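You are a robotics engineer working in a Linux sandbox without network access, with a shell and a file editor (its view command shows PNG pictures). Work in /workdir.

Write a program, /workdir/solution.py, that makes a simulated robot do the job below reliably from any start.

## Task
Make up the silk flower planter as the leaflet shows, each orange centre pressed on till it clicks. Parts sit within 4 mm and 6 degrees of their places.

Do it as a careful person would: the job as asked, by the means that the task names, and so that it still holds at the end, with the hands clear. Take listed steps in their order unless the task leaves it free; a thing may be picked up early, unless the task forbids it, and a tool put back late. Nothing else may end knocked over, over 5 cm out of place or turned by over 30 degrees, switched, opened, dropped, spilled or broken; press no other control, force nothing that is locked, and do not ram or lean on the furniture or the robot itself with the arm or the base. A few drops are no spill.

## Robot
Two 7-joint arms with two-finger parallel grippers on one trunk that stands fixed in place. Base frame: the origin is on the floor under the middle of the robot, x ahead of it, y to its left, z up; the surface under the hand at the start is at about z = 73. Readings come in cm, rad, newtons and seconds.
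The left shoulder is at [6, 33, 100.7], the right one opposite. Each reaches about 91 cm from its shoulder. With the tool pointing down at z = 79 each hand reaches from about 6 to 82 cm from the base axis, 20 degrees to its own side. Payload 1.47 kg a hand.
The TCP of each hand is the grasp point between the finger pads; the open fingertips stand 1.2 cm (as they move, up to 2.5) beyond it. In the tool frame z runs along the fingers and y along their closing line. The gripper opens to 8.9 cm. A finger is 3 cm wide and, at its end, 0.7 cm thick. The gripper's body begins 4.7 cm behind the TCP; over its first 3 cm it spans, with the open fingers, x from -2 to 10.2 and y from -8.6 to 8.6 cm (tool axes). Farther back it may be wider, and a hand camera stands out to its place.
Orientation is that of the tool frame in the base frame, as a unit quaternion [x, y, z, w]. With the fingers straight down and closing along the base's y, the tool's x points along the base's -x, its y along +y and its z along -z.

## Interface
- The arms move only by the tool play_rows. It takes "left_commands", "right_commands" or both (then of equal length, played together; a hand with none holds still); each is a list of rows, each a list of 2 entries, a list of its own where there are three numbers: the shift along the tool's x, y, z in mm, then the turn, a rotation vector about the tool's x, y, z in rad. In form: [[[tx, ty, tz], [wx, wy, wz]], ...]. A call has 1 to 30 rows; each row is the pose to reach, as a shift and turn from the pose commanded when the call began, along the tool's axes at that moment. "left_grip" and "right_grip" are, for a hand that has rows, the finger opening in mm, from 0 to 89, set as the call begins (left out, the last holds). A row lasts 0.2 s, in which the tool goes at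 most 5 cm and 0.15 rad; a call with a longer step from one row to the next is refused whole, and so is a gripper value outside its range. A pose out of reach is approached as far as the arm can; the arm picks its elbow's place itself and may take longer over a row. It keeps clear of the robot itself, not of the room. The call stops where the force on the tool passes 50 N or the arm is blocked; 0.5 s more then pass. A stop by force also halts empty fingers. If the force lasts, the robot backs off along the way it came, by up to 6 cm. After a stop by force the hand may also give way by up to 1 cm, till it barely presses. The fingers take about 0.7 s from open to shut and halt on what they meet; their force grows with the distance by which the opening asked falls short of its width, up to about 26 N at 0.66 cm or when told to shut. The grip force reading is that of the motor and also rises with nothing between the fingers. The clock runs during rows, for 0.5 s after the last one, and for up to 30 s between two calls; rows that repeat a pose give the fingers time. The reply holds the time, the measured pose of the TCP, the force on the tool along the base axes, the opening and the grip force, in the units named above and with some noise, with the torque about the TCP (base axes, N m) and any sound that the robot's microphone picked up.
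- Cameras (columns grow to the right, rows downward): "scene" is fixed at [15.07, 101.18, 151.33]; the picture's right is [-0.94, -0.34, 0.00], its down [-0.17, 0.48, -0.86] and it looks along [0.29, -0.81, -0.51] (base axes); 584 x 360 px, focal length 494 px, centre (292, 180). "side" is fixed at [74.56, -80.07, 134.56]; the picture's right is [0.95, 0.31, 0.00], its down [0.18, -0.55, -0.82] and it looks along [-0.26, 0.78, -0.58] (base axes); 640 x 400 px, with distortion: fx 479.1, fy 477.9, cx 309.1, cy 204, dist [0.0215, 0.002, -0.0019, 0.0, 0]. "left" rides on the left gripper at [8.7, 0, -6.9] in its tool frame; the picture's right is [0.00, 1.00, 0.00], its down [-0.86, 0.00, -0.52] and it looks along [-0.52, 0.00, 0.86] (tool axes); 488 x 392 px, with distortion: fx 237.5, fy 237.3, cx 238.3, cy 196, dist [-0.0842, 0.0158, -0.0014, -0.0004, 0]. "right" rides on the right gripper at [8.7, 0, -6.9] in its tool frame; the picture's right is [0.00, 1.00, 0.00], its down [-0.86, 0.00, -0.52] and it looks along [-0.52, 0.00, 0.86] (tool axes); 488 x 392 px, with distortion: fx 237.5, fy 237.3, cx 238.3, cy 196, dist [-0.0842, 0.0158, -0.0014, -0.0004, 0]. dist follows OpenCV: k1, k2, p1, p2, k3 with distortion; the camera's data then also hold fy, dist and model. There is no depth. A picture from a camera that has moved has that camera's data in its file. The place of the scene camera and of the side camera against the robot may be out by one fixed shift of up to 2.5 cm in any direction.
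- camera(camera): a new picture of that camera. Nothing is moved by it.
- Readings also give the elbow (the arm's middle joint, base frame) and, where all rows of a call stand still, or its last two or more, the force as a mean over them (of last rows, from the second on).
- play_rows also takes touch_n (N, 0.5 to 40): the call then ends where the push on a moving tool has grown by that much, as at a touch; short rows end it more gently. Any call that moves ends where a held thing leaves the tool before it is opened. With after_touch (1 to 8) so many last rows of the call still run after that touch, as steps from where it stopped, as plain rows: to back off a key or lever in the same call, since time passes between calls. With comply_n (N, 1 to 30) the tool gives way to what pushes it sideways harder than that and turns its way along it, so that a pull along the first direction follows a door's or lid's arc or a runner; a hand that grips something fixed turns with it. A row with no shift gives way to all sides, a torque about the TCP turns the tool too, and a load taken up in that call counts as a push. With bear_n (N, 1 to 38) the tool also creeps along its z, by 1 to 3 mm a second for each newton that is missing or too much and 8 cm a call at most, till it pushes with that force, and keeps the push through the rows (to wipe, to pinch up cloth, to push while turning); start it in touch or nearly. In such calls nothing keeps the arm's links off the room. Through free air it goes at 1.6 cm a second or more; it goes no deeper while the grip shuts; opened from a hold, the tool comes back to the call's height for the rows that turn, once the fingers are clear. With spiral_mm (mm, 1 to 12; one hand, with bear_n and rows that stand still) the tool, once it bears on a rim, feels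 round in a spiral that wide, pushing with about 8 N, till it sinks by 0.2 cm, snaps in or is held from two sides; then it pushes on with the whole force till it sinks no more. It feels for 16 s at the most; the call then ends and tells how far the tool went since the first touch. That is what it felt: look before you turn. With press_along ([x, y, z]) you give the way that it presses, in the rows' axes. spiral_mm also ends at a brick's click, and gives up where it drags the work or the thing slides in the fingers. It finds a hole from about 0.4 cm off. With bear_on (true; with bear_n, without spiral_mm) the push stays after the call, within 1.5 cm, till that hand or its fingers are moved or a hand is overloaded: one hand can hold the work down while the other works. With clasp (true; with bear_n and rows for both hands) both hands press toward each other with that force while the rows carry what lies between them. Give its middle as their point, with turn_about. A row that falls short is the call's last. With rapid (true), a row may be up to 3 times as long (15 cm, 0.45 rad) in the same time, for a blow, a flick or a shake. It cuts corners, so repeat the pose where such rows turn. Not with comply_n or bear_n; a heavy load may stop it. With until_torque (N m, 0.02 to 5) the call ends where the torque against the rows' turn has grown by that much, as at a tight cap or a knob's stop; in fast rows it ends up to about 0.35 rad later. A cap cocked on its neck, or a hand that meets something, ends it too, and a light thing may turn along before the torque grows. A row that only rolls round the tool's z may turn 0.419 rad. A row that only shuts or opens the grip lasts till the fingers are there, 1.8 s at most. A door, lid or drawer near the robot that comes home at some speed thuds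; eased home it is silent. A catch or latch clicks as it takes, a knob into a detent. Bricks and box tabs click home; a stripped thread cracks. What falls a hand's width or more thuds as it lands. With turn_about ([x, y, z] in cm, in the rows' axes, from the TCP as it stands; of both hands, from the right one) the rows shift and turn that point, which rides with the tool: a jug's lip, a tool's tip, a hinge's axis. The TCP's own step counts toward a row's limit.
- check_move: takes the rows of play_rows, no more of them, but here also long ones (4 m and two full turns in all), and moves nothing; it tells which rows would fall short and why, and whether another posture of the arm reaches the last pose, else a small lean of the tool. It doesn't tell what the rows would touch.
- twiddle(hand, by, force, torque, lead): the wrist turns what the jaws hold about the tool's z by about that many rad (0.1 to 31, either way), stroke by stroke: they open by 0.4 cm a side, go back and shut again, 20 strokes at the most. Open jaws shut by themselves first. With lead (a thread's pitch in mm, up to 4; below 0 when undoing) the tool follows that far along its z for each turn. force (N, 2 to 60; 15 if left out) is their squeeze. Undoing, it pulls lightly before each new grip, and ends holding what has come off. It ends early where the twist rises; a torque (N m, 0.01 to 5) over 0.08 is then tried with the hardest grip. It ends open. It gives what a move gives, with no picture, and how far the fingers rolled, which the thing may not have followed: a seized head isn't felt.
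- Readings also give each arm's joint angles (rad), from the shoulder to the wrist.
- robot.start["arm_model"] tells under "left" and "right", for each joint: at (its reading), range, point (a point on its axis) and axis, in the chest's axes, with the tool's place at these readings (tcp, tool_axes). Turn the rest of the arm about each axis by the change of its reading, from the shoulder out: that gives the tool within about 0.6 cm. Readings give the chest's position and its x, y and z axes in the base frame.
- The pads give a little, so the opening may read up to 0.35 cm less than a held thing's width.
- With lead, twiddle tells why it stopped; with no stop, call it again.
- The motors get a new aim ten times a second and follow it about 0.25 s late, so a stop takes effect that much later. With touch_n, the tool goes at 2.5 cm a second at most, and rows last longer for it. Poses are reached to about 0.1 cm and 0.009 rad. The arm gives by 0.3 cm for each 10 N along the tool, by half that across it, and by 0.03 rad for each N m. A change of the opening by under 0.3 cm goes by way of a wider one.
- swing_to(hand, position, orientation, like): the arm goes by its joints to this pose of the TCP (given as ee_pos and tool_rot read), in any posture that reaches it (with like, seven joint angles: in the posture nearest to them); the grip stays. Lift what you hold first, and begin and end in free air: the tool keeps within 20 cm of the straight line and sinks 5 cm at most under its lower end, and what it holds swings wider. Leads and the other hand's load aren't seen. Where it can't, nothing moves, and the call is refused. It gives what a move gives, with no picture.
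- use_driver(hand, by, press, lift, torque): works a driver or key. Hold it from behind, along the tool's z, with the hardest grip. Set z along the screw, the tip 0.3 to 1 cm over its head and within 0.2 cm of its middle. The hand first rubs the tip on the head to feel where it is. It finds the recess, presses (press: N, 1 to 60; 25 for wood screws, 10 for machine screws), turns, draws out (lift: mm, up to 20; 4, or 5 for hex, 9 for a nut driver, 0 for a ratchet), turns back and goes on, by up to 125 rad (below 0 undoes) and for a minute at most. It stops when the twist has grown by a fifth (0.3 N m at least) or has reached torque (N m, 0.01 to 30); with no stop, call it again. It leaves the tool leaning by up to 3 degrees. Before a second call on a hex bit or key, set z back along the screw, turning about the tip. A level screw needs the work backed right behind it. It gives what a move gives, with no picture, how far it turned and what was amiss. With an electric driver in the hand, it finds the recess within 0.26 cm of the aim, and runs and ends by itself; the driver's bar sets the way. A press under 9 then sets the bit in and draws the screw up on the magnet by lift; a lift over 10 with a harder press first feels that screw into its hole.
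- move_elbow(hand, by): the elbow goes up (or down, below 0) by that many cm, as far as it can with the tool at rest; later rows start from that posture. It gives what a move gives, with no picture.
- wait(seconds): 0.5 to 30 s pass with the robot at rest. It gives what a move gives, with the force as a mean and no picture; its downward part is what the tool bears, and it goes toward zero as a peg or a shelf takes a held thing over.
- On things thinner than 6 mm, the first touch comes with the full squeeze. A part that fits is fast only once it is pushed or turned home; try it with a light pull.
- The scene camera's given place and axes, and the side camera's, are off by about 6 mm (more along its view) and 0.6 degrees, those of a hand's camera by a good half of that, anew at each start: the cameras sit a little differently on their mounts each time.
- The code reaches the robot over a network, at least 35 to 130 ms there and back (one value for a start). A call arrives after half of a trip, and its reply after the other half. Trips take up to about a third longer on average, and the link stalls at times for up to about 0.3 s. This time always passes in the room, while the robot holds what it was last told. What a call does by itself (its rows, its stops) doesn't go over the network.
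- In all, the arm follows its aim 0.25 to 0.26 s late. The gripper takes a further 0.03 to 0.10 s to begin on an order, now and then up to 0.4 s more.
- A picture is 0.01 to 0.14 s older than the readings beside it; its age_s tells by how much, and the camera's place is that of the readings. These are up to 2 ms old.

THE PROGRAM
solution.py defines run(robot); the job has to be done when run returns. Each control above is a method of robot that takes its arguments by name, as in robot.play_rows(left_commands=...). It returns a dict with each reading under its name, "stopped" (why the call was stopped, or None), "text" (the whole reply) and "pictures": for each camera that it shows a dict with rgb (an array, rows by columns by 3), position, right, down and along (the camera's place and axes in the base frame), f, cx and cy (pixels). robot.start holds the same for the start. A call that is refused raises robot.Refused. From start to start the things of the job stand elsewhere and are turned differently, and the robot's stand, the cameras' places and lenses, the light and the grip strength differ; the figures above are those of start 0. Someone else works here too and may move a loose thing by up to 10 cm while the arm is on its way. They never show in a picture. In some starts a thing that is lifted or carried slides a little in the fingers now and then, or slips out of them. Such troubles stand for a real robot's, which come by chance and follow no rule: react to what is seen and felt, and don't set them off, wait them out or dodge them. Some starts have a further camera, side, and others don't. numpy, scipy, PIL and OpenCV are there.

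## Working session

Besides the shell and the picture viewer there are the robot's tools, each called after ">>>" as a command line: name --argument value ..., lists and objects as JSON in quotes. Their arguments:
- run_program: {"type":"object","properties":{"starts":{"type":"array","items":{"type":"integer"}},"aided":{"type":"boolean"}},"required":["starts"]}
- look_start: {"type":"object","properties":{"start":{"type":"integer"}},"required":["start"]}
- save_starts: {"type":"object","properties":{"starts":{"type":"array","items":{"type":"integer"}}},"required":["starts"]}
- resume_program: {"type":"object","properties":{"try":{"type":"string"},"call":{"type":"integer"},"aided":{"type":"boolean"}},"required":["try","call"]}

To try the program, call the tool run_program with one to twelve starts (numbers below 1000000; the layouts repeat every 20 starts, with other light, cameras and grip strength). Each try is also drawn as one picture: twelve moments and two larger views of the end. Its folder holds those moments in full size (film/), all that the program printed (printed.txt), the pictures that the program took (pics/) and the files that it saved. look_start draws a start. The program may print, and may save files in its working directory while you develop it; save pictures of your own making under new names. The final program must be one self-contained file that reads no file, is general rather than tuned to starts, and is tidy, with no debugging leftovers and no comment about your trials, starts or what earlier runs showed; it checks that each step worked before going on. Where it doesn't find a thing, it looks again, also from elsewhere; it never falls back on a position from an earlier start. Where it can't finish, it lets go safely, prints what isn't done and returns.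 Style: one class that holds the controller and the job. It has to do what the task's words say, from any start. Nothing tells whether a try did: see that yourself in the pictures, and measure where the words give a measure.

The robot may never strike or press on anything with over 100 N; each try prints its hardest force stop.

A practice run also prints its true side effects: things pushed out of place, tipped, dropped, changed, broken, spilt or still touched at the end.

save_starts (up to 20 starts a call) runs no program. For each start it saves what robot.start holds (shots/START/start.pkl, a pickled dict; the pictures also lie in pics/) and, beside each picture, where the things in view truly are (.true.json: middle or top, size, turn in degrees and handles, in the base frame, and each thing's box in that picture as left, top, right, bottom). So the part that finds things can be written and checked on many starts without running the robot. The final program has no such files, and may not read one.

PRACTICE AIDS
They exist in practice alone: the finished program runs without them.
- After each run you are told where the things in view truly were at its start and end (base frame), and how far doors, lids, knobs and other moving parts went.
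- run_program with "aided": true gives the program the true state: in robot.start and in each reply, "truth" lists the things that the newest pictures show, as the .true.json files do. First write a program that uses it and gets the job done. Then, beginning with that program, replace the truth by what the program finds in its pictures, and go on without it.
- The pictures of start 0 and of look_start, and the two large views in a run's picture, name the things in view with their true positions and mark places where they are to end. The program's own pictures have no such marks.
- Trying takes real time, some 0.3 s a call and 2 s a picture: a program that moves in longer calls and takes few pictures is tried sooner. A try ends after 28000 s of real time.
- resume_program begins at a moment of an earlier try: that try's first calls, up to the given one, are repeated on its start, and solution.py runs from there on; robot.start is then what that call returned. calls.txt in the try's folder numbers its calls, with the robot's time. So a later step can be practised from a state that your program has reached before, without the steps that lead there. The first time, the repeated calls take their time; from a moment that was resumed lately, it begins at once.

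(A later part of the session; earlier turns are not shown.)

```bash
cd /workdir && sed -n "258,345p" runs/027_start1549/log.txt | cut -c1-200
```

```text
  #264 t518 r n3 [43.59, -1.59, 75.71] F [0.1, -0.1, 0.6] w 1.84 {'right_grip': 7.0}  
  #265 t520 r n6 [43.54, -1.57, 78.6] F [-0.5, -0.5, 0.0] w 1.84   
  setting purple [ 60.   -9.8  83.1 -90.   -0.    0. ] 1.5
  #267 t523 r n11 [59.86, -9.8, 92.8] F [-0.5, 0.1, 0.2] w 1.84   
  #268 pic54 right
  slip [-0.06 -0.    0.  ] w 1.84
  #269 t525 r n7 [59.98, -9.78, 90.66] F [-0.6, 0.1, -0.1] w 1.84   
  #270 t530 r n24 [60.07, -9.77, 87.27] F [-0.1, -0.8, 0.3] w 1.84 {'touch_n': 2.5}  
  #271 t537 r n30 [60.13, -9.77, 83.7] F [0.0, -0.1, 0.0] w 1.84 {'touch_n': 2.5}  
  #272 t539 r n6 [60.11, -9.78, 83.08] F [0.7, 0.0, 0.6] w 1.84 {'touch_n': 2.5}  
  probe [0. 0.] foot [0.09 0.01] over seat -0.08 over entry -7.13 
  #273 t540 r n3 [60.11, -9.77, 83.08] F [-1.1, -0.1, -0.4] w 2.64 {'right_grip': 26.400000000000002}  
  #274 t543 r n11 [60.01, -9.77, 91.24] F [0.2, -0.2, -0.2] w 2.64   
  TRUE [('stem', [0.0, 0.0], 1.5, -61.0, 0), ('leaf pair', [-0.2, 0.0], 17.1, -90.0, 1)]
PLAN leaf [] [81.5 25.2 72.9] left -38 38
  #276 t553 r n16 [34.03, -54.11, 103.86] F [0.2, 0.2, -0.2] w 8.91 {'right_grip': 89.0}  
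  #278 t559 l n23 [77.98, 27.03, 80.67] F [-0.7, -0.3, -0.6] w 5.01 {'left_grip': 50.0}  
  #279 pic55 left
  inspect leaf [-0.02 -0.01  0.  ] -0.4 0.83
  grasp [ 78.2  25.2  76.  149.8 -38.    0. ] 15.5
  #281 t561 l n7 [78.31, 25.08, 77.68] F [0.2, 0.6, -1.3] w 4.22 {'left_grip': 41.6}  
  #282 t562 l n1 [78.31, 25.08, 77.69] F [0.0, -0.1, 0.0] w 4.22   
  #283 t563 l n1 [78.22, 25.16, 77.79] F [0.4, -0.1, -0.1] w 4.22   
  #284 pic56 left
  last look 0.95 0.0
  #285 t565 l n6 [78.14, 25.19, 75.99] F [-0.5, 0.0, -1.0] w 4.22 {'touch_n': 4}  
  #286 t566 l n1 [78.15, 25.19, 76.01] F [0.2, 0.6, -0.3] w 4.22   
  #287 t567 l n1 [78.23, 25.13, 75.99] F [0.2, 0.8, 0.5] w 4.22   
  #288 t568 l n3 [78.24, 25.1, 76.03] F [-0.6, -1.0, -0.6] w 2.44 {'left_grip': 21.5}  
  #289 t570 l n6 [78.28, 25.24, 78.95] F [0.2, -0.3, 0.7] w 2.44   
  set down [ 44.5   1.1  76.1  70.  -38.    0. ] part pitch -38 rise 0
  #291 t577 l n25 [66.17, 23.41, 81.88] F [-0.4, 0.1, 1.2] w 2.11  stopped in row 8 (left hand): the held thing left the tool; the commanded pose is now the measured one 
  #292 t579 l n3 [66.21, 23.53, 81.79] F [0.0, -0.8, 0.2] w 2.11   
MISHAP the green leaf slipped out of the fingers
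  #294 t584 l n19 [63.3, 19.92, 94.5] F [-0.3, 0.0, -0.3] w 8.87 {'left_grip': 89.0}  
  #295 pic57 left
  #297 t587 l n12 [68.28, 16.29, 94.61] F [0.4, 0.1, -1.0] w 8.87 {'left_grip': 89.0}  
  #298 pic58 left
  #300 t591 l n13 [68.16, 21.75, 96.53] F [-0.5, -0.3, -0.3] w 8.87 {'left_grip': 89.0}  
  #301 pic59 left
  #303 t597 l n20 [70.39, 22.57, 89.51] F [0.1, 0.1, 1.5] w 8.87 {'left_grip': 89.0}  
  #304 t599 l n6 [78.46, 21.34, 87.04] F [0.9, -0.5, -0.6] w 8.87 {'left_grip': 89.0}  
  #305 pic60 left
  #307 t602 l n8 [79.88, 22.12, 87.07] F [0.8, 0.3, -0.3] w 8.87 {'left_grip': 89.0}  
  #308 pic61 left
  #310 t604 l n5 [79.08, 21.86, 85.14] F [0.2, 0.2, 0.6] w 8.87 {'left_grip': 89.0}  
  #311 pic62 left
  BLOB leaf [80.3 19.9 75.5] 256 3
  WAYS [(180, 1.2, None, 0.77), (72, 0.9, None, 0.68), (0, 0.0, None, 0.59), (180, 1.2, None, 0.77), (170, 1.4, None, 0.82)]
  FOUND leaf [81.1 19.6 74.3] tilt 170 None 0.82 TRUE ([0.1, -0.0], -0.1, 'yaw', np.float64(-75.0), 'tilt', 170)
MISHAP the green leaf could not be taken to its place
  #313 t612 l n8 [74.27, 21.62, 96.22] F [-0.2, 0.5, -0.8] w 8.87 {'left_grip': 89.0}  
  #314 pic63 left
  #316 t614 l n5 [69.83, 22.51, 94.78] F [0.2, -0.1, 0.0] w 8.87 {'left_grip': 89.0}  
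  #317 pic64 left
  #319 t620 l n20 [71.77, 20.8, 96.99] F [0.8, 0.7, 0.2] w 8.87 {'left_grip': 89.0}  
  #320 t621 l n5 [72.06, 20.57, 97.3] F [0.0, 0.8, 0.3] w 8.87 {'left_grip': 89.0}  
  #321 pic65 left
  #323 t627 l n20 [71.21, 23.48, 90.44] F [0.0, -0.2, -0.1] w 8.87 {'left_grip': 89.0}  
  #324 t629 l n6 [78.97, 22.33, 88.18] F [0.0, -0.1, 0.7] w 8.87 {'left_grip': 89.0}  
  #325 pic66 left
  #327 t634 l n20 [61.52, 22.84, 89.68] F [0.3, 0.4, 0.3] w 8.87 {'left_grip': 89.0}  
  #328 t639 l n20 [59.02, 20.65, 90.81] F [-0.1, 0.4, -0.6] w 8.87 {'left_grip': 89.0}  
  #329 t642 l n12 [73.95, 16.36, 91.63] F [0.9, 0.4, 0.2] w 8.87 {'left_grip': 89.0}  
  #330 pic67 left
  #332 t647 l n20 [60.78, 21.97, 90.94] F [-0.5, 0.3, -0.1] w 8.87 {'left_grip': 89.0}  
  #333 t652 l n20 [63.89, 24.58, 90.49] F [-0.3, 0.1, -0.1] w 8.87 {'left_grip': 89.0}  
  #334 t655 l n9 [80.22, 22.62, 90.12] F [-1.4, 0.5, -1.4] w 8.87 {'left_grip': 89.0}  
  #335 pic68 left
  BLOB leaf [81.7 20.1 74.5] 406 3
  WAYS [(180, 1.2, None, 0.54), (72, 0.9, None, 0.49), (180, 2.3, None, 0.45), (180, 1.2, None, 0.54), (167, 1.7, None, 0.54)]
  #337 t663 l n20 [53.42, 23.21, 90.2] F [0.8, -0.6, -0.2] w 8.87 {'left_grip': 89.0}  
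  #338 t667 l n20 [51.86, 18.3, 90.44] F [-0.2, 0.3, -0.1] w 8.87 {'left_grip': 89.0}  
  #339 t671 l n17 [75.9, 8.29, 89.9] F [-0.2, 0.3, -0.7] w 8.87 {'left_grip': 89.0}  
  #340 pic69 left
  #342 t674 l n7 [71.86, 6.21, 89.76] F [-0.1, -0.6, -0.5] w 8.87 {'left_grip': 89.0}  
  #343 pic70 left
  #345 t679 l n20 [62.73, 9.66, 89.42] F [-0.7, 0.6, -0.3] w 8.87 {'left_grip': 89.0}  
  #346 t681 l n8 [68.92, 6.9, 87.43] F [0.4, -1.1, -0.2] w 8.87 {'left_grip': 89.0}  
  #347 pic71 left
  BLOB leaf [75.8  8.2 78. ] 17 3
  WAYS [(89, 4.1, None, 0.14), (89, 4.1, None, 0.14), (91, 4.2, None, 0.14), (72, 0.9, None, 0.07), (89, 3.3, None, 0.18)]
  FOUND leaf [81.2 19.4 74.2] tilt 180 None 0.54 TRUE ([-21.1, -20.5], 7.1, 'yaw', np.float64(-1.0), 'tilt', 0)
MISHAP the green leaf could not be taken to its place
  #349 t693 l n21 [69.84, 24.01, 93.06] F [-0.1, -0.6, -0.8] w 8.87 {'left_grip': 89.0}  
  #350 pic72 left
  #352 t696 l n4 [69.92, 22.3, 94.77] F [0.1, 0.4, 0.5] w 8.87 {'left_grip': 89.0}  
  #353 pic73 left
```

```bash
cd /workdir && sed -n 1,40p dev/pic.py; ls runs/027_start1549/pics | sed -n 100,130p; python dev/pic.py 3 1 0,0,488,392 027_start1549 55 56 57 59 60 62
```

```text
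"""python dev/pic.py RUN ncols zoom x0,y0,x1,y1 pic pic ...  -> tmp/a.png"""
import sys; sys.path.insert(0,'/workdir/dev')
from vis import *; from rec import load
import glob
def pics(run):
    return [r['pictures'][kw['camera']] for n,name,kw,r in load(run) if name=='camera']
def R(s): return sorted(glob.glob(f'/workdir/runs/*{s}'))[-1]
if __name__=='__main__':
    n=int(sys.argv[1]); z=float(sys.argv[2]); b=[int(v) for v in sys.argv[3].split(',')]; ims=[]
    for a in sys.argv[4:]:
        if 'start' in a: P=pics(R(a)); continue
        im=P[int(a)]['rgb'][b[1]:b[3],b[0]:b[2]]; im=cv2.resize(im,None,fx=z,fy=z,interpolation=cv2.INTER_CUBIC); cv2.putText(im,a,(3,14),0,0.5,(255,255,255)); ims.append(im)
    save('/workdir/tmp/a.png',tile(ims,n).astype(np.float32),0.75)
244_left.png
247_left.json
247_left.png
253_right.json
253_right.png
257_right.json
257_right.png
264_right.json
264_right.png
276_left.json
276_left.png
279_left.json
279_left.png
295_right.json
295_right.png
298_right.json
298_right.png
307_right.json
307_right.png
319_left.json
319_left.png
324_left.json
324_left.png
336_left.json
336_left.png
339_left.json
339_left.png
342_left.json
342_left.png
347_left.json
347_left.png
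```

View /workdir/tmp/a.png

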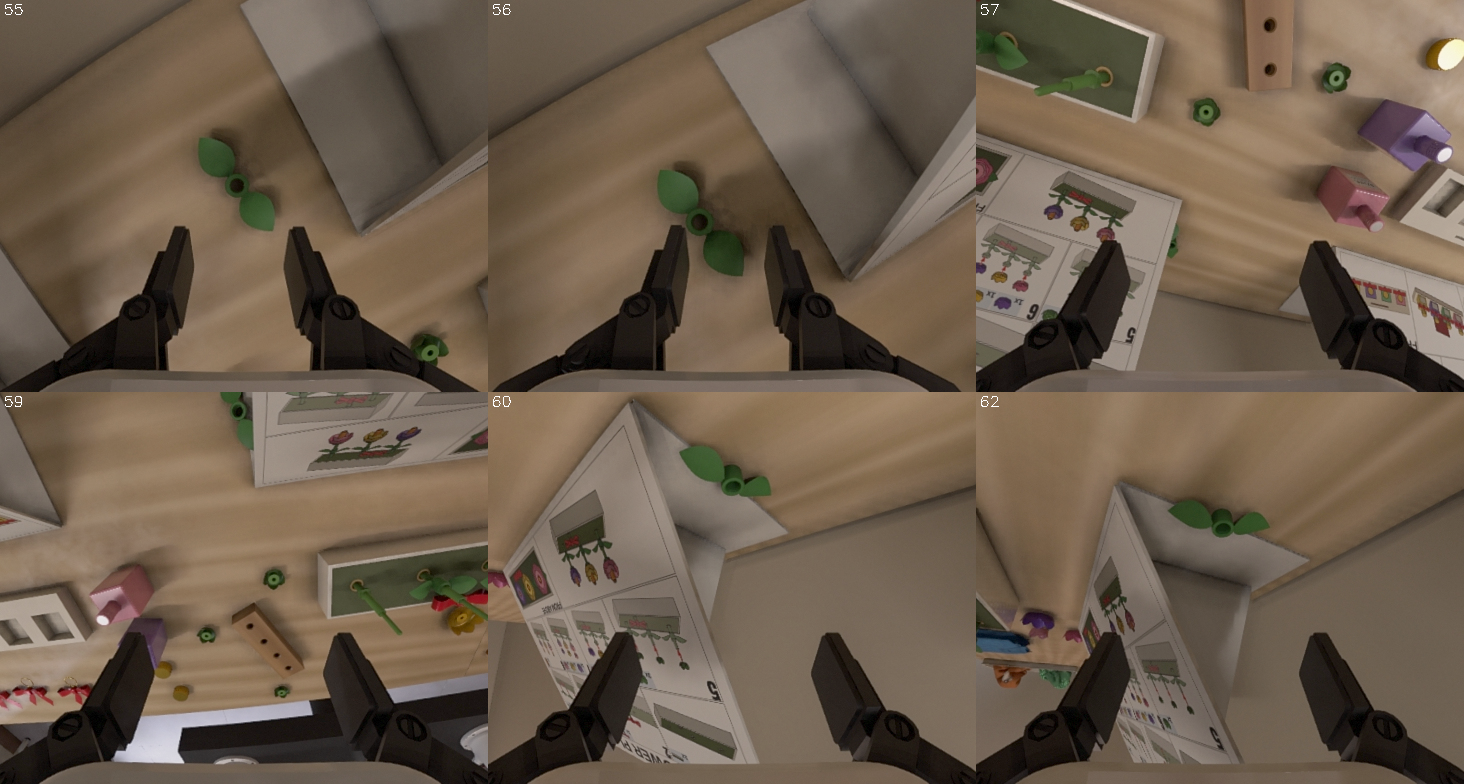

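```bash
cd /workdir && wc -l src/* && cat src/e_plan*
```

```text
  181 src/a_head.py
  203 src/b_move.py
  236 src/c_see.py
  195 src/d_survey.py
  279 src/e_plan.py
  126 src/f_find.py
  345 src/g_hand.py
   90 src/h_job.py
 1655 total
    # ---------------------------------------------------------------- planning

    def bulks(self, without=()):
        """The room that the planter, the rack and the parts take, as sets of corner points."""
        bulks = [self.planter.at + block(4.2, 12.5, 0, 4.8) @ spin(self.planter.yaw).T]
        bulks += [] if self.rack is None else [self.rack]
        return bulks + [part.at + KINDS[part.kind].bulk @ part.axes.T for part in self.others()
                        if all(part is not skipped for skipped in without)]

    def flowers(self):
        """The room that the finished flowers take."""
        return [np.r_[self.hole(name)[:2], self.table] + revolved((3.0, 0), (3.0, 16.3)) for name in FLOWERS]

    def footprints(self, bulks):
        """Height map of these bulks."""
        heights = np.zeros(MAP_SHAPE, np.float32)
        for bulk in sorted(bulks, key=lambda points: points[:, 2].max()):
            corners = np.rint(16 * (bulk[:, 1::-1] - MAP_ORIGIN[::-1]) / MAP_CELL).astype(np.int32)
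            cv2.fillConvexPoly(heights, cv2.convexHull(corners), bulk[:, 2].max() - self.table, shift=4)
        return heights

    @staticmethod
    def widened(heights, margin):
        size = 2 * round(margin / MAP_CELL) + 1
        return cv2.dilate(heights, cv2.getStructuringElement(cv2.MORPH_ELLIPSE, (size, size)))

    def terrain(self, without=(), extra=()):
        """Height maps of all that stands on the table, grown by each of the margins."""
        heights = np.maximum(self.clutter, self.footprints(self.bulks(without) + list(extra)))
        return [self.table + self.widened(heights + (heights > 0) * np.float32(margin / 2 - 0.1), margin) for margin in MARGINS]

    def surroundings(self, part):
        """The terrain for taking a part: without it, and without a flower that it has fallen on to."""
        return self.terrain([part] + [other for other in self.others(part) if other.hole and other.at[2] < part.at[2]
                                      and np.linalg.norm((other.at - part.at)[:2]) < 1.5])

    @staticmethod
    def shortfall(terrain, poses, opening, room, load=None):
        """How far each pose would have to rise for the gripper and its load to keep this much room."""
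        points, fingers = gripper_points(opening)
        if load is not None:
            points, fingers = np.vstack([points, load]), np.r_[fingers, np.ones(len(load), bool)]
        world = poses[:, None, :3] + points @ tool_axes(poses[:, 3:]).transpose(0, 2, 1)
        index = cells(world)
        return np.max(np.where(fingers, terrain[room][index], terrain[room + 1][index] + 0.3) - world[..., 2], axis=1)

    def best_pose(self, hand, poses, terrain, openings, lift, costs=0.0, load=None):
        """The roomiest and easiest of the poses, as (cost, pose); the hand must also reach lift above it."""
        poses = self.wound(hand, np.asarray(poses, float))
        costs = costs + abs(poses[:, 3] - 20 * SIDE[hand]) / 150
        able = self.within_reach(hand, poses) & self.within_reach(hand, raised(poses, lift))
        poses, costs = poses[able], costs[able]
        if not len(poses):
            return np.inf, None
        costs += 0.6 * np.maximum(self.stretch(hand, raised(poses, lift)) - REACH + 2, 0)
        for room, penalty in enumerate((np.inf, 2.5, 1.0)):
            tight = np.max([self.shortfall(terrain, poses, opening, room, load) for opening in openings], axis=0) > 0
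            costs[tight] += penalty
        return costs.min(), poses[costs.argmin()]

    @staticmethod
    def grips(kind):
        """The ways to hold an upright part: by either hand at many pitches, and a long part also by its ends.

        A leaf pair can also be taken gently by its nearer wing, even askew, but only to be set down elsewhere.
        Each grip tells where the foot lies in the tool's frame, the part's yaw against the hand's, and how far
        the fingers shut: no farther than the squeeze needs, so that they meet nothing else if the part is gone.
        """
        form = KINDS[kind]
        flat = form.hold - form.low < 1.0
        holds = [Record(pitch=pitch, turn=0, width=form.width, opening=form.width + form.gap, wing=0.0,
                        aside=np.clip(pitch / 25, -0.8, 0.8) * flat, cost=abs(pitch) / (8 if flat else 14)) for pitch in PITCHES]
        if kind in LENGTHS:
            holds += [Record(**{**vars(hold), "turn": 90, "width": LENGTHS[kind], "cost": hold.cost + 3,
                                "opening": min(LENGTHS[kind] + 1.4, FULL_OPENING)}) for hold in holds]
        if kind == "leaf":
            holds = [hold for hold in holds if hold.turn or abs(hold.pitch) != 8]
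            for hold in holds:
                if hold.pitch and not hold.turn:
                    hold.aside, hold.cost = 0.35 * np.sign(hold.pitch), hold.cost + 2
            holds += [Record(pitch=pitch * end, turn=turn, width=2.4, opening=3.4 + abs(turn) / 50, wing=2.7 * end,
                             aside=0.8 * end, cost=8 + abs(turn) / 12)
                      for pitch, end, turn in product((31, 38, 45, 54), (1, -1), (0, 12, -12, 25, -25, 38, -38))]
        for hold in holds:
            hold.shut = hold.width - 0.25 if hold.wing else max(hold.width - 1.1, 0.0)
            cos, sin = np.cos(np.radians(hold.pitch)), np.sin(np.radians(hold.pitch))
            depth = (form.hold - form.low - (1.5 - abs(hold.aside)) * abs(sin)) / cos
            hold.foot = (np.array([hold.aside, GRIP_SHIFT, fingertip(hold.width) - depth])
                         + (hold.wing * heading(hold.turn) - form.hold * UP) @ tool_axes([0, hold.pitch, 0]))
        return [Record(**vars(hold), hand=hand, drop=form.drop) for hold in holds for hand in SIDE]

    @staticmethod
    def poses_for(grip, at, yaw=None):
        """The poses that put a gripped part's foot at this place, the part lying along the yaw if one is given."""
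        yaws = np.arange(0, 360, 10) if yaw is None else yaw - grip.turn + np.array([0, 180])
        angles = np.array([(turn, grip.pitch, 0) for turn in yaws], float)
        return np.c_[at - tool_axes(angles) @ grip.foot, angles]

    def fallen_grasps(self, part, grip):
        """Poses for taking a part that lies anyhow, and their costs: the least if it can then be turned upright."""
        form = KINDS[part.kind]
        axis = part.axes[:, 2]
        closing = part.axes[:, 0 if grip.turn else 1] if part.kind in LENGTHS else None
        turn, pitch, aside, depth = np.array(list(product(
            range(0, 360, 15), FALLEN_PITCHES, (-1.25, -0.6, 0, 0.6, 1.25), (0.2, 0.45, 0.8)))).T
        angles = np.c_[turn + (bearing(axis) if closing is None else bearing(closing) + 90), pitch, 0 * turn]
        axes = tool_axes(angles)
        askew = abs(axes[:, :, 1] @ axis) if closing is None else np.linalg.norm(np.cross(axes[:, :, 1], closing), axis=1)

        def overhang(lean):
            sin, cos = np.sin(np.radians(lean)), np.cos(np.radians(lean))
            return 1.5 * abs(sin) - aside * sin + depth * cos

        upright = upright_pitch(axis @ axes)
        release = np.clip(upright, *((-67, 67) if part.kind in PICKS else RELEASE_PITCHES))
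        tilt = abs(upright - release)
        fall = np.maximum(overhang(release) - np.where(tilt > 45, grip.width / 2, form.hold), 0)
        in_vain = tilt > (92 if part.kind in HUBS else 0)
        costs = (8 * askew + 9 * in_vain + tilt / 20 + 1.5 * fall + abs(aside) - 3 * (depth - 0.8)
                 + (abs(release) + abs(pitch)) / 40 + 3 * (part.kind == "leaf") * bool(grip.turn))
        floor = np.vstack(self.pieces(part, whole=True))[:, 2].min()
        heart = np.maximum(part.at + form.hold * axis, [-np.inf, -np.inf, floor + 0.5])
        pads = np.c_[aside, np.full_like(aside, GRIP_SHIFT), fingertip(grip.width) - depth]
        able = (askew < 0.45) & (heart[2] - overhang(pitch) > floor + 0.12)
        return np.c_[heart - np.einsum("nij,nj->ni", axes, pads), angles][able], costs[able]

    def grasp(self, part, grip, terrain):
        """The best pose for taking a part with this grip, as (cost, pose). A hemmed-in part is also tried as if fallen."""
        choices = []
        if self.standing(part):
            choices.append((self.poses_for(grip, part.at, bearing(part.axes[:, 0]) if part.kind in LENGTHS else None), grip.cost))
        if not grip.pitch and (part.hemmed or not choices):
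            poses, costs = self.fallen_grasps(part, grip)
            choices.append((poses, costs + 10 * len(choices)))
        return min((self.best_pose(grip.hand, poses, terrain, (grip.width, grip.opening), 3.5, costs) for poses, costs in choices),
                   key=lambda way: way[0], default=(np.inf, None))

    def easiest_grip(self, part, terrain):
        """The best way to take a part, as (cost, grip)."""
        return min(((self.grasp(part, grip, terrain)[0] + 0.3 * (grip.hand != self.hand), grip) for grip in self.grips(part.kind)),
                   key=lambda way: way[0])

    def setting(self, kind, grip, hole, terrain):
        """The best pose in which a part that is held so is let go at this hole, as (cost, pose)."""
        form = KINDS[kind]
        at = np.r_[self.hole(hole)[:2], self.table + form.seat + grip.drop]
        poses = self.poses_for(grip, at, self.planter.yaw + 90 if kind in LENGTHS else None)
        lift = self.hover(kind) - at[2]
        return self.best_pose(grip.hand, poses, terrain, (grip.width, min(grip.width + 0.8, FULL_OPENING)), lift)

    def entry(self, kind):
        """Height at which a part's foot meets the hole or the stem that takes it."""
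        return self.table + (PLANTER_TOP if kind in PICKS else STEM_TOP)

    def hover(self, kind):
        """Height of a part's foot from which the camera sees the hole or the flower under it."""
        return self.entry(kind) + (3.5 if kind in PICKS else 2.5)

    def built(self, hole):
        return [part for part in self.parts if part.hole == hole]

    def loose(self, *kinds):
        return [part for part in self.others() if part.kind in kinds and not part.hole]

    # A plan names a part, a grip and the holes that the part may go to; with none, it is only set down elsewhere.

    def plan_room(self, part):
        """A plan to move away the nearest loose part of those that keep the fingers from this one."""
        near = [other for other in self.loose(*SLIP_ONS) if other is not part and other.moves < 3
                and np.linalg.norm(other.at - part.at) < 14]
        if near and np.isfinite(self.easiest_grip(part, self.terrain([part] + near))[0]):
            for other in sorted(near, key=lambda other: np.linalg.norm(other.at - part.at)):
                cost, grip = self.easiest_grip(other, self.surroundings(other))
                if np.isfinite(cost):
                    return Record(part=other, grip=grip, holes=[])
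        return None

    def plan_rescue(self, kind, holes):
        """A plan for a fallen or hemmed-in part: a pick goes straight to its hole, and any other is stood in the open first."""
        for part in self.loose(kind, *SLIP_ONS):
            if part.hemmed or not self.standing(part):
                cost, grip = self.easiest_grip(part, self.surroundings(part))
                plan = Record(part=part, grip=grip, holes=holes * (part.kind in PICKS)) if np.isfinite(cost) else self.plan_room(part)
                if plan:
                    return plan
        return None

    def plan_clearing(self):
        """A plan to bring forward a part that the flowers would shut in."""
        for part in self.loose(*SLIP_ONS):
            later = self.terrain([part] + self.loose("stem"), self.flowers())
            if part.moves < 3 and all(self.grasp(part, grip, later)[0] > grip.cost + 3.5 for grip in self.grips(part.kind)):
                cost, grip = self.easiest_grip(part, self.surroundings(part))
                if cost < self.easiest_grip(part, later)[0] - 1:
                    return Record(part=part, grip=grip, holes=[])
        return None

    def plan_next(self, kind, holes):
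        """A plan for the hardest hole, with the part and the grip that suit it best."""
        grips = self.grips(kind)
        loose = self.loose(kind)
        taking = []
        for part in loose:
            terrain = self.surroundings(part)
            taking.append([self.grasp(part, grip, terrain)[0] + 0.3 * (grip.hand != self.hand) for grip in grips])
        plans = []
        for hole in holes:
            terrain = self.terrain(self.built(hole))
            giving = [np.inf if grip.wing else self.setting(kind, grip, hole, terrain)[0] for grip in grips]
            detour = min(give + grip.cost for give, grip in zip(giving, grips)) + (20 if kind == "stem" else 6)
            options = [Record(cost=take + min(give, detour), part=part, grip=grip, holes=[hole] * int(give <= detour))
                       for part, costs in zip(loose, taking) if part.colour == hole or part.colour not in FLOWERS
                       for grip, take, give in zip(grips, costs, giving)]
            plans += sorted((plan for plan in options if np.isfinite(plan.cost)), key=lambda plan: plan.cost)[:1]
        if plans:
            return max(plans, key=lambda plan: (len(plan.holes), plan.cost))
        for part in loose:
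            plan = self.plan_room(part)
            if plan:
                return plan
        self.shunned = {hand: [] for hand in SIDE}
        loose[0].hemmed = True
        return self.lose(loose[0], "could not be taken to its place")

    def route(self, goal, opening=None):
        """Corners of a way to the goal: up, over the obstacles as low as is safe, and down. None if out of reach."""
        hand, start = self.hand, self.pose[self.hand]
        terrain = [np.maximum(heights, self.table + 2.0) for heights in self.terrain()]
        load = self.load() if self.held else None
        openings = {self.opening(), opening or self.opening()}
        ways = []
        for pulls in ((0, 0), (0, 8), (8, 0), (8, 8), (16, 16), (26, 26), (-8, -8), (-16, -16)):
            bends = [pose + np.r_[pull * heading(bearing(SHOULDER[hand] - pose[:3])), 0, 0, 0] for pose, pull in zip((start, goal), pulls)]
            way = [start]
            for corner in bends + [goal]:
                count = np.ceil(np.linalg.norm((corner - way[-1]) * [1, 1, 0, 0.2, 0.2, 0.2]) / 1.0)
                way += list(np.linspace(way[-1], corner, int(count) + 1)[1:])
            way = np.array(way + [goal] * (len(way) == 1))
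            need = way[:, 2] + np.max([self.shortfall(terrain, way, min(size, FULL_OPENING), 2, load) for size in openings], axis=0)
            need = ndimage.maximum_filter1d(need, 3) + 0.6
            need[[0, -1]] = np.maximum(need[[0, -1]], [start[2], goal[2]])
            way[:, 2] = self.arch(need)
            stretch = self.stretch(hand, way)
            strain = 20 * max(stretch.max() - REACH - 0.5, 0) + 3 * max(NEAREST - stretch.min(), 0)
            ways.append((strain + way[:, 2].max() + 0.25 * np.abs(pulls).sum(), way))
        way = min(ways, key=lambda entry: entry[0])[1]
        if self.stretch(hand, way).max() > REACH + 0.8:
            return []
        bent = np.linalg.norm(np.diff(way, 2, axis=0), axis=1) > 1e-4
        return [way[0], *way[1:-1][bent], way[-1], goal]

    @staticmethod
    def arch(heights):
        """The lowest concave line that keeps above these heights."""
        index = np.arange(len(heights))
        corners = [0]
        while corners[-1] < index[-1]:
            last = corners[-1]
            corners.append(last + 1 + np.argmax((heights[last + 1:] - heights[last]) / (index[last + 1:] - last) + 1e-9 * index[last + 1:]))
        return np.interp(index, corners, heights[corners])

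    @staticmethod
    def hidden(point, eye, terrain):
        """For how long a stretch the line of sight to a point runs through other things."""
        line = np.linspace(point, eye, 50)[1:]
        return np.mean(terrain[1][cells(line)] > line[:, 2] + 0.3) * np.linalg.norm(eye - point)

    def vantage(self, point, yaw, lean, distance, terrain, opening=FULL_OPENING, pitch=0):
        """A pose from which the working hand's camera sees the point, looking about along this yaw and lean."""
        poses, costs = [], []
        for turn, slant, extra in product((0, 15, -15, 30, -30, 50, -50, 75, -75, 110, -110, 180), (4, 16, 28, 40, 52), (0, 5, 12)):
            ray = np.sin(np.radians(slant)) * heading(yaw + turn) - np.cos(np.radians(slant)) * UP
            cost = min(self.hidden(point, point - distance * ray, terrain), 6) + abs(turn) / 30 + abs(slant - lean) / 25 + extra / 4
            for tilt in (slant - 28, slant - 18, slant - 8):
                angles = (yaw + turn, tilt, 0)
                poses.append(np.r_[point - (distance + extra) * ray - tool_axes(angles) @ CAMERA, angles])
                costs.append(cost + abs(tilt - pitch) / 40)
        return self.best_pose(self.hand, poses, terrain, (opening,), 1.0, np.array(costs))[1]
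```

```bash
cd /workdir && cat src/a_head*; cat dev/off.py; cat dev/dry.py
```

```text
"""Makes up the silk flower planter: bow pick, stems, leaf pairs, calyxes, petal cups and centres.

Lengths are in cm and angles in degrees. A hand's pose is [x, y, z, yaw, pitch, roll]: at yaw 0
its camera is on the robot's side, and the pitch leans the fingers away from the camera. A part's
place is the middle of its foot, and its heights count from there.
"""
from collections import Counter
from itertools import product
from types import SimpleNamespace as Record

import cv2
import numpy as np
from scipy import ndimage
from scipy.optimize import least_squares, minimize
from scipy.spatial.transform import Rotation

UP = np.array([0.0, 0.0, 1.0])
SIDE = {"left": 1, "right": -1}
SHOULDER = {hand: np.array([6.0, 33.0 * side, 100.7]) for hand, side in SIDE.items()}
REST = {hand: np.array([34.0, 54.0 * side, 104.0, 55.0 * side, 0.0, 0.0]) for hand, side in SIDE.items()}
REST_JOINTS = (-0.64, -0.43, 0.0, 2.25, 0.0, 1.3, -2.83)  # the elbow up, and the last joint ready for a whole turn
NEAREST, REACH = 21.0, 64.0
CAMERA = np.array([8.7, 0.0, -6.9])
CAMERA_LEAN = 31.1
FULL_OPENING = 8.9
GRIP_SHIFT = 0.09  # the shut fingers meet this far along the tool's y
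PITCHES = (0, 8, -8, 16, -16, 24, -24, 31, -31)
FALLEN_PITCHES = (0, 15, -15, 25, -25, 35, -35, -45, -56)
RELEASE_PITCHES = (-67, 46)  # the ends of the range in which the hand can stand a part on the table

TABLE_Z = 73.0
MAP_ORIGIN = np.array([8.0, -66.0])
MAP_CELL = 0.25
MAP_SHAPE = (381, 529)
MARGINS = (0.25, 0.75, 1.25, 2.0)

# Middle hue, half its range and least saturation, in log chroma against the table's colour.
COLOURS = {
    "orange": (67, 9, 0.48), "yellow": (88, 12, 0.3), "green": (148, 42, 0.25),
    "purple": (280, 22, 0.45), "pink": (320, 21, 0.3), "red": (346, 22, 0.4),
}

# The planter's x runs from its front to its back, and its y to the left as seen from the front.
PLANTER_TOP = 4.7
HOLES = {"pink": (0.8, 8.8), "yellow": (0.8, 0.0), "purple": (0.8, -8.8), "bow": (-2.6, -4.4)}
FLOWERS = ("pink", "yellow", "purple")
STEM_TOP, STEM_SHOULDER = 14.5, 11.1
RACK_FLOOR, RACK_TOP, RACK_PITCH = 0.5, 2.45, 3.8
LEAFLET_SLOPE = 2.0


def revolved(*profile):
    """Corner points of a convex round body with this (radius, height) profile."""
    turn = np.linspace(0, 2 * np.pi, 24, endpoint=False)
    return np.vstack([np.c_[r * np.cos(turn), r * np.sin(turn), np.full(24, z)] for r, z in profile])


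def block(half_x, half_y, bottom, top):
    return np.array([(x, y, z) for x in (-half_x, half_x) for y in (-half_y, half_y) for z in (bottom, top)])


def wings(*corners):
    """Two convex pieces along x, made by mirroring these corners in x and y."""
    half = np.array([(x, side * y, z) for x, y, z in corners for side in (1, -1)])
    return [half, half * [-1, 1, 1]]


# In the leaflet's order. shape: the convex pieces that show in the part's colour; bulk: the room
# it takes; level: a height at which it is broad; width: what the fingers read on it; gap: how much
# wider they open; hold: the height that they grip, and low: that of their ends; seat: its foot's
# height over the table when in place, and drop: from how far above that it is let go.
KINDS = {
    "bow": Record(
        shape=[block(0.45, 0.71, 4.7, 5.47)] + wings((0.4, 0.5, 5.1), (0.4, 0.5, 5.35), (3.43, 0.81, 4.67), (3.43, 0.81, 5.76)),
        bulk=block(3.8, 0.85, 0, 5.7), level=5.2, width=1.6, gap=1.8, hold=5.15, low=4.2, seat=1.5, drop=0.0),
    "stem": Record(
        shape=[revolved((0.45, 0), (0.43, 9.55)), revolved((0.75, 5.1), (0.75, 5.5)), revolved((0.23, 9.5), (0.23, 13))],
        bulk=revolved((0.55, 0), (0.55, 13)), level=8.0, width=0.85, gap=1.5, hold=8.8, low=7.7, seat=1.5, drop=0.0),
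    "leaf": Record(
        shape=[revolved((0.84, 0), (0.84, 1.23))] + wings((0.8, 0.4, 0.15), (1.8, 1.22, 0.69), (3.0, 1.12, 1.12), (4.15, 0.1, 1.1)),
        bulk=np.vstack(wings((3.0, 1.2, 0), (3.0, 1.2, 1.4), (4.2, 0.2, 1.4))),
        level=0.8, width=1.8, gap=1.5, hold=0.9, low=0.15, seat=7.1, drop=0.35),
    "calyx": Record(
        shape=[revolved((1.0, 0), (1.45, 0.58), (1.48, 0.84))],
        bulk=revolved((1.65, 0), (1.65, 1.1)), level=0.7, width=3.25, gap=1.4, hold=0.8, low=0.15, seat=11.1, drop=0.0),
    "large": Record(
        shape=[revolved((1.21, 0), (2.44, 0.7), (2.73, 1.48), (2.75, 1.83))],
        bulk=revolved((2.9, 0), (2.9, 2.1)), level=1.4, width=5.65, gap=1.3, hold=1.5, low=0.3, seat=12.1, drop=0.0),
    "small": Record(
        shape=[revolved((1.2, 0), (1.59, 0.6), (1.87, 1.46), (1.89, 1.86))],
        bulk=revolved((2.05, 0), (2.05, 2.1)), level=1.4, width=4.05, gap=1.3, hold=1.6, low=0.9, seat=12.9, drop=0.5),
    "centre": Record(
        shape=[revolved((0.68, 0), (0.71, 1.97), (0.4, 2.47))],
        bulk=revolved((0.8, 0), (0.8, 2.6)), level=1.3, width=1.6, gap=1.6, hold=2.0, low=1.38, seat=13.8, drop=0.0),
}
BOW_STICK = revolved((0.43, 0), (0.43, 4.7))
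LENGTHS = {"bow": 7.0, "leaf": 8.3}
LYING_TILTS = {"bow": 85, "stem": 87, "leaf": 72, "calyx": 70, "large": 70, "small": 70, "centre": 90}
PICKS = ("bow", "stem")
SLIP_ONS = ("leaf", "calyx", "large", "small", "centre")
# The top of a hub: its height, and the radii between which the edge of its bore shows.
HUBS = {"leaf": (1.36, 0.3, 0.64), "calyx": (0.94, 0.1, 0.6), "large": (0.72, 0.1, 0.6), "small": (0.75, 0.1, 0.6)}
# The edge of a wing that a finger can push on: its height and its distance from the long axis.
WING_EDGES = {"bow": (5.7, 0.77), "leaf": (1.05, 1.15)}
WANTED = ([("bow", "red", 1), ("stem", "green", 3), ("leaf", "green", 3), ("calyx", "green", 3), ("centre", "orange", 3)]
          + [(kind, colour, 1) for kind in ("large", "small") for colour in FLOWERS])


def heading(yaw):
    """Level unit vector at this yaw."""
    angle = np.radians(yaw)
    return np.array([np.cos(angle), np.sin(angle), 0.0])


def spin(yaw):
    """Rotation about the vertical."""
    return np.column_stack([heading(yaw), heading(yaw + 90), UP])


def bearing(vector):
    return np.degrees(np.arctan2(vector[..., 1], vector[..., 0]))


def wrapped(angle, period=360):
    return (angle + period / 2) % period - period / 2


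def ramp(value, width):
    """Rises from 0 to 1 over this width round zero."""
    return np.clip(value / width + 0.5, 0, 1)


def tool_axes(angles):
    """The tool's axes for a [yaw, pitch, roll], or for a list of them."""
    return Rotation.from_euler("ZYX", np.multiply(angles, [1, -1, 1]), degrees=True).as_matrix() * [-1, 1, -1]


def tool_angles(axes):
    """The [yaw, pitch, roll] for the tool's axes, or for a list of them."""
    return Rotation.from_matrix(axes * [-1, 1, -1]).as_euler("ZYX", degrees=True) * [1, -1, 1]


def upright_pitch(axis):
    """The hand's pitch at which this axis, given in the tool's frame, points up."""
    return np.degrees(np.arctan2(-axis[..., 0], -axis[..., 2]))


def fingertip(opening):
    """How far the fingers' ends stand beyond the TCP."""
    return np.sqrt(5.5 ** 2 - (opening / 2 - 0.9) ** 2) - 2.974


def gripper_points(opening):
    """Points on the gripper's surface in the tool's frame, and which of them lie on the fingers."""
    def along(*corners):
        return [a + (b - a) * t for a, b in zip(np.array(corners), np.array(corners[1:]))
                for t in np.linspace(0, 1, int(np.linalg.norm(b - a) / 0.8) + 2)]

    def both_sides(outline, half_width):
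        return [(x, side * (opening / 2 + y), fingertip(opening) + z)
                for y, z in outline for side in (1, -1) for x in np.linspace(-half_width, half_width, 5)]

    fingers = both_sides(along((0, -3), (0, 0), (0.75, 0), (0.75, -1.3), (1.5, -1.4), (1.5, -3.0)), 1.5)
    rest = both_sides(along((1.5, -3.0), (2.4, -3.5), (5.0, -6.0), (5.0, -8.0)), 1.6)
    rest += [(x, y, z) for x, z in along((-3.75, -8), (-2.2, -3.8), (2.2, -3.8), (3.75, -8)) for y in np.linspace(-5.2, 5.2, 11)]
    rest += [(x, y, z) for x, z in along((4, -11), (7.4, -6.2), (10.9, -6.2), (10.9, -9.7)) for y in (-1.4, 0, 1.4)]
    rest += [(x, y, z) for x, z in along((-3.8, -7.7), (-5.8, -7.7), (-5.8, -12)) for y in (-2.4, -0.8, 0.8, 2.4)]
    rest += list(revolved((5.2, -11), (5.0, -16), (5.0, -21), (6.0, -26)))
    return np.array(fingers + rest), np.arange(len(fingers) + len(rest)) < len(fingers)


def cells(points):
    """Map indices of points in space."""
    index = np.rint((points[..., :2] - MAP_ORIGIN) / MAP_CELL).astype(int)
    return np.clip(index[..., 0], 0, MAP_SHAPE[0] - 1), np.clip(index[..., 1], 0, MAP_SHAPE[1] - 1)


def raised(pose, height):
    return pose + np.r_[0, 0, height, 0, 0, 0]


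import sys; sys.path.insert(0,'/workdir/dev')
from pic import *
from core import *
import core,time
np.set_printoptions(suppress=True,precision=2,linewidth=200)
class Run:
    def __init__(s,name):
        s.dir=R(name); s.L=load(s.dir); s.cams=[]; last=next(r for n,nm,kw,r in s.L if 'left_ee_pos' in r)
        for n,nm,kw,r in s.L:
            if 'left_ee_pos' in r: last=r
            if nm=='camera': s.cams.append((kw['camera'],{**last,**r}))
        s.D=[]
        try:
            with open(s.dir+'/dump.pkl','rb') as f:
                while True: s.D.append(pickle.load(f))
        except (EOFError,FileNotFoundError): pass
    def job(s,i=None):
        j=PlanterMaker(Record(start=s.cams[0][1]))
        if i is not None:
            vars(j).update(s.D[0][3]); vars(j).update(s.D[i][3])
            for p in j.parts: vars(p).setdefault('lost',False); vars(p).setdefault('moves',0); vars(p).setdefault('hemmed',False)
            j.stains=j.stains or {c:np.zeros(MAP_SHAPE,bool) for c in COLOURS}
        return j
    def view(s,j,k):
        h,r=s.cams[k]; keep=j.hand,j.reading; j.hand=h; j.reading=r; j.robot=Record(camera=lambda camera:r); v=j.photograph(); j.hand,j.reading=keep; v.rgb=np.exp(v.log)-6; return v
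"""planner only: the job on a stored survey, with a robot that does as told"""
import sys; sys.path.insert(0,'/workdir/dev')
from off import *
class Dry(PlanterMaker):
    def tool(s,h): return s.pose[h][:3].copy(),tool_axes(s.pose[h][3:])
    def opening(s): return s.w[s.hand]
    def play(s,poses,opening=None,touch=None):
        s.pose[s.hand]=poses[-1]; s.maxs=max(s.maxs,s.stretch(s.hand,poses).max()); s.mins=min(s.mins,s.stretch(s.hand,poses).min())
        if opening is not None: s.w[s.hand]=s.want if opening<getattr(s,'want',0) else opening
        return True
    def feasible(s,poses,then): s.rows(np.vstack([poses[::-(len(poses) // 24 + 1)][::-1], *then])); return True
    def photograph(s): return None
    def share(s,*a): return 0.5
    def slip(s,*a): return np.zeros(3)
    def measure(s,part,views,margin=0,turn=0): return Record(**{**vars(part),'overlap':0.9})
    def round_middle(s,v,g,*a): return g,0.1
    def pick(s,part,grip): s.want=grip.width; return super().pick(part,grip)
    def feel_in(s,pose,target): s.pose[s.hand]=pose; return True
    def survey(s): pass
    def planter_amiss(s,v): return False
    def swivelled(s): return False
    def swing_home(s): s.pose[s.hand]=REST[s.hand].copy()
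    def locate(s,part):
        part.lost=False
def dry(state,verbose=False,prep=None):
    j=Dry.__new__(Dry); vars(j).update(state); j.w={h:8.9 for h in SIDE}; j.pose={h:REST[h].copy() for h in SIDE}; j.maxs=0; j.mins=99; j.heard=''
    j.robot=Record(Refused=KeyboardInterrupt); j.shunned={h:[] for h in SIDE}; j.held=None
    for p in j.parts: p.lost=False; p.moves=0; p.hemmed=False
    if prep: prep(j)
    out=[]
    def lg(*a):
        if verbose: print(*a)
        if a[0]=='PLAN': out.append(f'{a[1][:3]}:{a[4][0]}{a[5]}{"T" if a[6]==90 else "W%d"%a[6] if a[6] else ""}{"" if a[2] else "*"}')
        if 'NO WAY' in a[0] or 'MISHAP' in a[0]: out.append(' '.join(map(str,a)))
    core.log=lg; core.truth=lambda *a:None; core.dump=lambda *a,**k:None
    t=time.time(); j.make_up(); print('  ',' '.join(out),round(time.time()-t),'s',round(j.mins),round(j.maxs,1))
if __name__=='__main__':
    runs=sorted(glob.glob('/workdir/runs/'+sys.argv[1]+'*'))
    for run in runs[int(sys.argv[2])::2]:
        try: state=pickle.load(open(run+'/job.pkl','rb'))
        except FileNotFoundError:
            r=Run(run[14:])
            if not r.D: continue
            state=vars(r.job(0))
        print(run[14:],end=' '); dry(state,len(sys.argv)>3); sys.stdout.flush()
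```

```bash
cd /workdir && cat src/f_find.py src/h_job.py
```

```text
    # ---------------------------------------------------------------- lost parts

    def look(self, point, yaw, lean, distance, terrain, opening=FULL_OPENING, pitch=0):
        """A list with one picture of the point, or an empty one if the arm gets to no place for it."""
        for _ in range(3):
            pose = self.vantage(point, yaw, lean, distance, terrain, opening or self.opening(), pitch)
            if pose is not None and self.try_travel(pose, opening):
                return [self.photograph()]
        return []

    def use_nearer(self, point):
        """Changes hands if the point lies well on the other's side."""
        self.use("left" if point[1] > 10 else "right" if point[1] < -10 else self.hand)

    def blobs(self, part, views):
        """Clouds of points at which the views show the part's colour and nothing known accounts for it."""
        for view in views:
            known = self.outline(Record(view=view, low=0, zoom=1, seen=view.open), self.lookalikes(part))
            view.masks["stray"] = self.mask(view, part.colour) * (1 - cv2.dilate(known, np.ones((7, 7), np.uint8)))
        heights = np.arange(0.4, 17, 0.5)
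        score = np.stack([self.votes(views, "stray", height) - self.votes(views, "table", height) for height in heights], -1)
        score[self.stains[part.colour] | (self.clutter > 8)] = 0
        labels, _ = ndimage.label(score > 1.5, np.ones((3, 3, 3)))
        blobs = []
        for label, box in enumerate(ndimage.find_objects(labels), 1):
            values = score[box] * (labels[box] == label)
            index = np.argwhere(values > 0.7 * values.max()) + [side.start for side in box]
            if len(index) > 7:
                points = np.c_[index[:, :2] * MAP_CELL + MAP_ORIGIN, self.table + heights[index[:, 2]]]
                blobs.append((values.max() ** 2 * min(len(index), 60), points))
        return [points for _, points in sorted(blobs, key=lambda blob: -blob[0])]

    def resting_ways(self, part, blob):
        """Copies of the part where the blob is, in all the ways that it could have come to rest there."""
        form = KINDS[part.kind]
        middle = blob.mean(0)
        longest = np.linalg.eigh(np.cov(blob.T))[1][:, 2]
        along, slope = bearing(longest), np.degrees(np.arcsin(longest[2]))
        tilts = (LYING_TILTS[part.kind], -LYING_TILTS[part.kind])
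        turns = [(along, 0, 0), (along, 0, 180)]
        if part.kind == "stem":
            turns += [(along + 90, 0, tilt - lean) for tilt in tilts for lean in (0, slope)]
        elif part.kind in LENGTHS:
            turns += [(along, 0, tilt) for tilt in tilts] + [(along, -slope, tilt) for tilt in range(0, 360, 45) if abs(slope) > 10]
        else:
            turns += product(range(0, 180, 45), [0], tilts)
        heart = UP * (5.2 if part.kind == "stem" else 0.85 * form.level if part.kind in HUBS else form.level)
        over_planter = np.all(abs((middle - self.planter.at) @ spin(self.planter.yaw)) < [4.5, 12.8, 20])
        ways = []
        for axes in Rotation.from_euler("ZYX", turns, degrees=True).as_matrix():
            lowest = (np.vstack(form.shape + [np.zeros((1, 3))]) @ axes.T)[:, 2].min()
            at = middle - axes @ heart
            levels = [self.table + PLANTER_TOP * over_planter - lowest]
            if abs(at[2] - levels[0]) > 1.0:
                levels.append(max(at[2], self.table - lowest))
            for level in levels:
                ways.append(Record(**{**vars(part), "at": np.r_[at[:2], level], "axes": axes, "hole": None}))
        for hole in HOLES:
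            if np.linalg.norm((middle - self.hole(hole))[:2]) < 1.5:
                at = np.r_[self.hole(hole)[:2], self.table + form.seat]
                ways.append(Record(**{**vars(part), "at": at, "axes": spin(along), "hole": hole}))
        return ways

    def fit_freely(self, part, way, views, tilting):
        """Fits a way of resting to the views: its place and yaw, or its height and tilt as well."""
        form = KINDS[part.kind]
        heart = way.at + form.level * way.axes[:, 2]
        body = np.vstack(form.shape + [np.zeros((1, 3))])

        def pose(values):
            x, y, yaw, z, *tilt = np.r_[values, np.zeros(3)][:6]
            axes = Rotation.from_rotvec(0.35 * np.r_[tilt, 0]).as_matrix() @ spin(20 * yaw) @ way.axes
            at = heart + [x, y, z] - form.level * axes[:, 2]
            return at + UP * max(self.table - (at + body @ axes.T)[:, 2].min(), 0), axes

        best, overlaps = self.fit(part, views, lambda values: self.pieces(way, *pose(values), whole=True),
                                  [0.5] * (6 if tilting else 3), 2.0)
        at, axes = pose(best)
        lowest = (at + body @ axes.T)[:, 2].min() - self.table
        afloat = not way.hole and min(lowest, abs(lowest - PLANTER_TOP)) > 0.6
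        return Record(**{**vars(way), "at": at, "axes": axes, "overlap": overlaps.mean() - 0.06 * afloat})

    def recognise(self, part, blob, views):
        """Works out from close views how the part lies where the blob is. Returns a copy of it lying so."""
        blob = min(self.blobs(part, views) + [blob + 3 * UP], key=lambda near: np.linalg.norm(near.mean(0) - blob.mean(0)))
        ways = sorted((self.fit_freely(part, way, views, False) for way in self.resting_ways(part, blob)),
                      key=lambda way: -way.overlap)
        tilted = max((self.fit_freely(part, way, views, True) for way in ways[:3]), key=lambda way: way.overlap)
        tilted = self.fit_freely(part, tilted, views, True)
        tilted.hole = None
        uprightness = np.cos(np.radians([0, LYING_TILTS[part.kind], 180]))
        steady = next(way for way in ways if np.isclose(way.axes[2, 2], uprightness).any())
        steady = self.fit_freely(part, steady, views, False) if not steady.hole else steady
        log('  WAYS', [(round(float(np.degrees(np.arccos(np.clip(w.axes[2, 2], -1, 1))))), round(float(w.at[2] - self.table), 1), w.hole, round(float(w.overlap), 2)) for w in ways[:3] + [steady, tilted]])  #D
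        return steady if steady.overlap > tilted.overlap - 0.04 else tilted

    def locate(self, part):
        """Looks for a lost part in ever wider circles, and notes where and how it lies."""
        views, tried, best = [], [], Record(overlap=0)
        for reach, yaws in ((0, (20, 90, 170)), (14, (0, 90, 180, 270)), (30, range(30, 360, 60))):
            terrain = self.terrain()
            for yaw in yaws:
                point = np.clip(part.at + reach * heading(yaw), [32, -48, self.table + 2], [78, 48, self.table + 2])
                self.use_nearer(point)
                views += self.look(point, yaw * SIDE[self.hand], 24, 30, terrain)
            for blob in self.blobs(part, views)[:3]:
                spot = blob.mean(0)
                if best.overlap > 0.66 or any(np.linalg.norm(spot - other) < 1.5 for other in tried):
                    continue
                tried.append(spot)
                self.use_nearer(spot)
                close = [view for yaw in (10, 100, 190) for view in
                         self.look(spot, yaw * SIDE[self.hand], 38, 22 if part.kind in PICKS else 17, self.terrain())]
                log('  BLOB', part.kind, spot.round(1), len(blob), len(close))  #D
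                dump('examine', job=self, part=part, blob=blob, n=len(close))  #D
                if len(close) > 1:
                    found = self.recognise(part, blob, close)
                    best = max(best, found, key=lambda way: way.overlap)
                    self.clutter = np.minimum(self.clutter, self.skyline(close))
            if best.overlap > 0.5:
                suits = best.hole in self.open_holes(part.kind) and part.colour in (best.hole, "green", "red")
                part.at, part.axes, part.hole, part.lost = best.at, best.axes, best.hole if suits else None, False
                log('  FOUND', part.kind, part.at.round(1), 'tilt', round(np.degrees(np.arccos(np.clip(part.axes[2, 2], -1, 1)))), part.hole, round(best.overlap, 2), 'TRUE', nearest(self, part))  #D
                return
        raise RuntimeError(f"the {part.colour} {part.kind} was not found")

    # ---------------------------------------------------------------- the job

    def open_holes(self, kind):
        """The holes that still lack a part of this kind."""
        return [hole for hole in (["bow"] if kind == "bow" else FLOWERS) if all(part.kind != kind for part in self.built(hole))]

    def fetch(self, kind):
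        """Brings one part of a kind to its place, or does what has to come before that."""
        holes = self.open_holes(kind)
        plan = self.plan_rescue(kind, holes) or kind in ("bow", "stem", "leaf") and self.plan_clearing() or self.plan_next(kind, holes)
        log('PLAN', plan.part.kind, plan.holes, plan.part.at.round(1), plan.grip.hand, plan.grip.pitch, plan.grip.turn)  #D
        self.pick(plan.part, plan.grip)
        fake_move(self, plan)  #D
        if plan.holes:
            self.install(plan.holes)

    def review(self, kind):
        """Looks the planter over after a step and straightens one thing that has turned. Returns whether all was well."""
        views = self.look(self.planter.at + 8 * UP, wrapped(self.planter.yaw, 180), 20 if kind in ("bow", "stem", "leaf") else 38,
                          27, self.terrain())
        if views and self.planter_amiss(views[0]) and self.follow_planter():
            return False
        for part in self.parts * len(views):
            if part.hole and part.kind == kind != "centre" and part.moves < 2 and self.share(part, views[0], part.colour) < 0.3:
                part.moves += 1
                self.lose(part, "is not in its place")
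            if part.hole and part.kind in LENGTHS:
                seen = max((self.measure(part, views, 1.5, turn) for turn in (0, 45, 90, 135)), key=lambda seen: seen.overlap)
                error = wrapped(bearing(seen.axes[:, 0]) - self.planter.yaw - 90, 180)
                log('  review', part.kind, part.hole, round(error, 1), round(seen.overlap, 2), 'TRUE', nearest(self, part))  #D
                if seen.overlap > 0.5:
                    part.axes = seen.axes
                    if abs(error) > (3.3 if part.kind == "leaf" else 4) and part.moves < 4:
                        self.straighten(part, error)
                        return False
        return True

    def do_step(self, kind):
        """Puts all parts of a kind in their places, and goes on from each mishap till one keeps coming back."""
        mishaps = Counter()
        for _ in range(80):
            lost = [part for part in self.parts if part.lost]
            try:
                if self.clutter is None:
                    self.survey()
                    dump('survey', job=self)  #D
                elif self.held:
                    self.set_down()
                elif lost:
                    self.locate(lost[0])
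                elif self.open_holes(kind):
                    self.fetch(kind)
                elif self.review(kind):
                    return
            except (RuntimeError, self.robot.Refused) as mishap:
                log('MISHAP', mishap)  #D
                mishaps[str(mishap)] += 3 if str(mishap).endswith("not found") else 1
                if mishaps[str(mishap)] > 5:
                    raise RuntimeError(mishap) from None
        raise RuntimeError(f"the {kind} step did not come to an end")

    def leave(self):
        """Puts down what the hand may still hold and takes the hand clear."""
        if self.held:
            try:
                self.set_down()
            except RuntimeError:
                self.slide(raised(self.pose[self.hand], self.table - self.foot()[2]), 0.3, touch=3)
                self.let_go()
        self.park()

    def make_up(self):
        steps = list(KINDS)
        try:
            while steps:
                self.do_step(steps[0])
                steps.pop(0)
            print("The planter is made up.")
        except (RuntimeError, self.robot.Refused) as trouble:
            print(f"Stopped because {trouble}. Steps not done: {', '.join(steps)}.")
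        final(self)  #D
        try:
            self.leave()
        except (RuntimeError, self.robot.Refused) as trouble:
            print(f"The hand could not be parked: {trouble}.")


def run(robot):
    robot = debug(robot)  #D
    PlanterMaker(robot).make_up()
```

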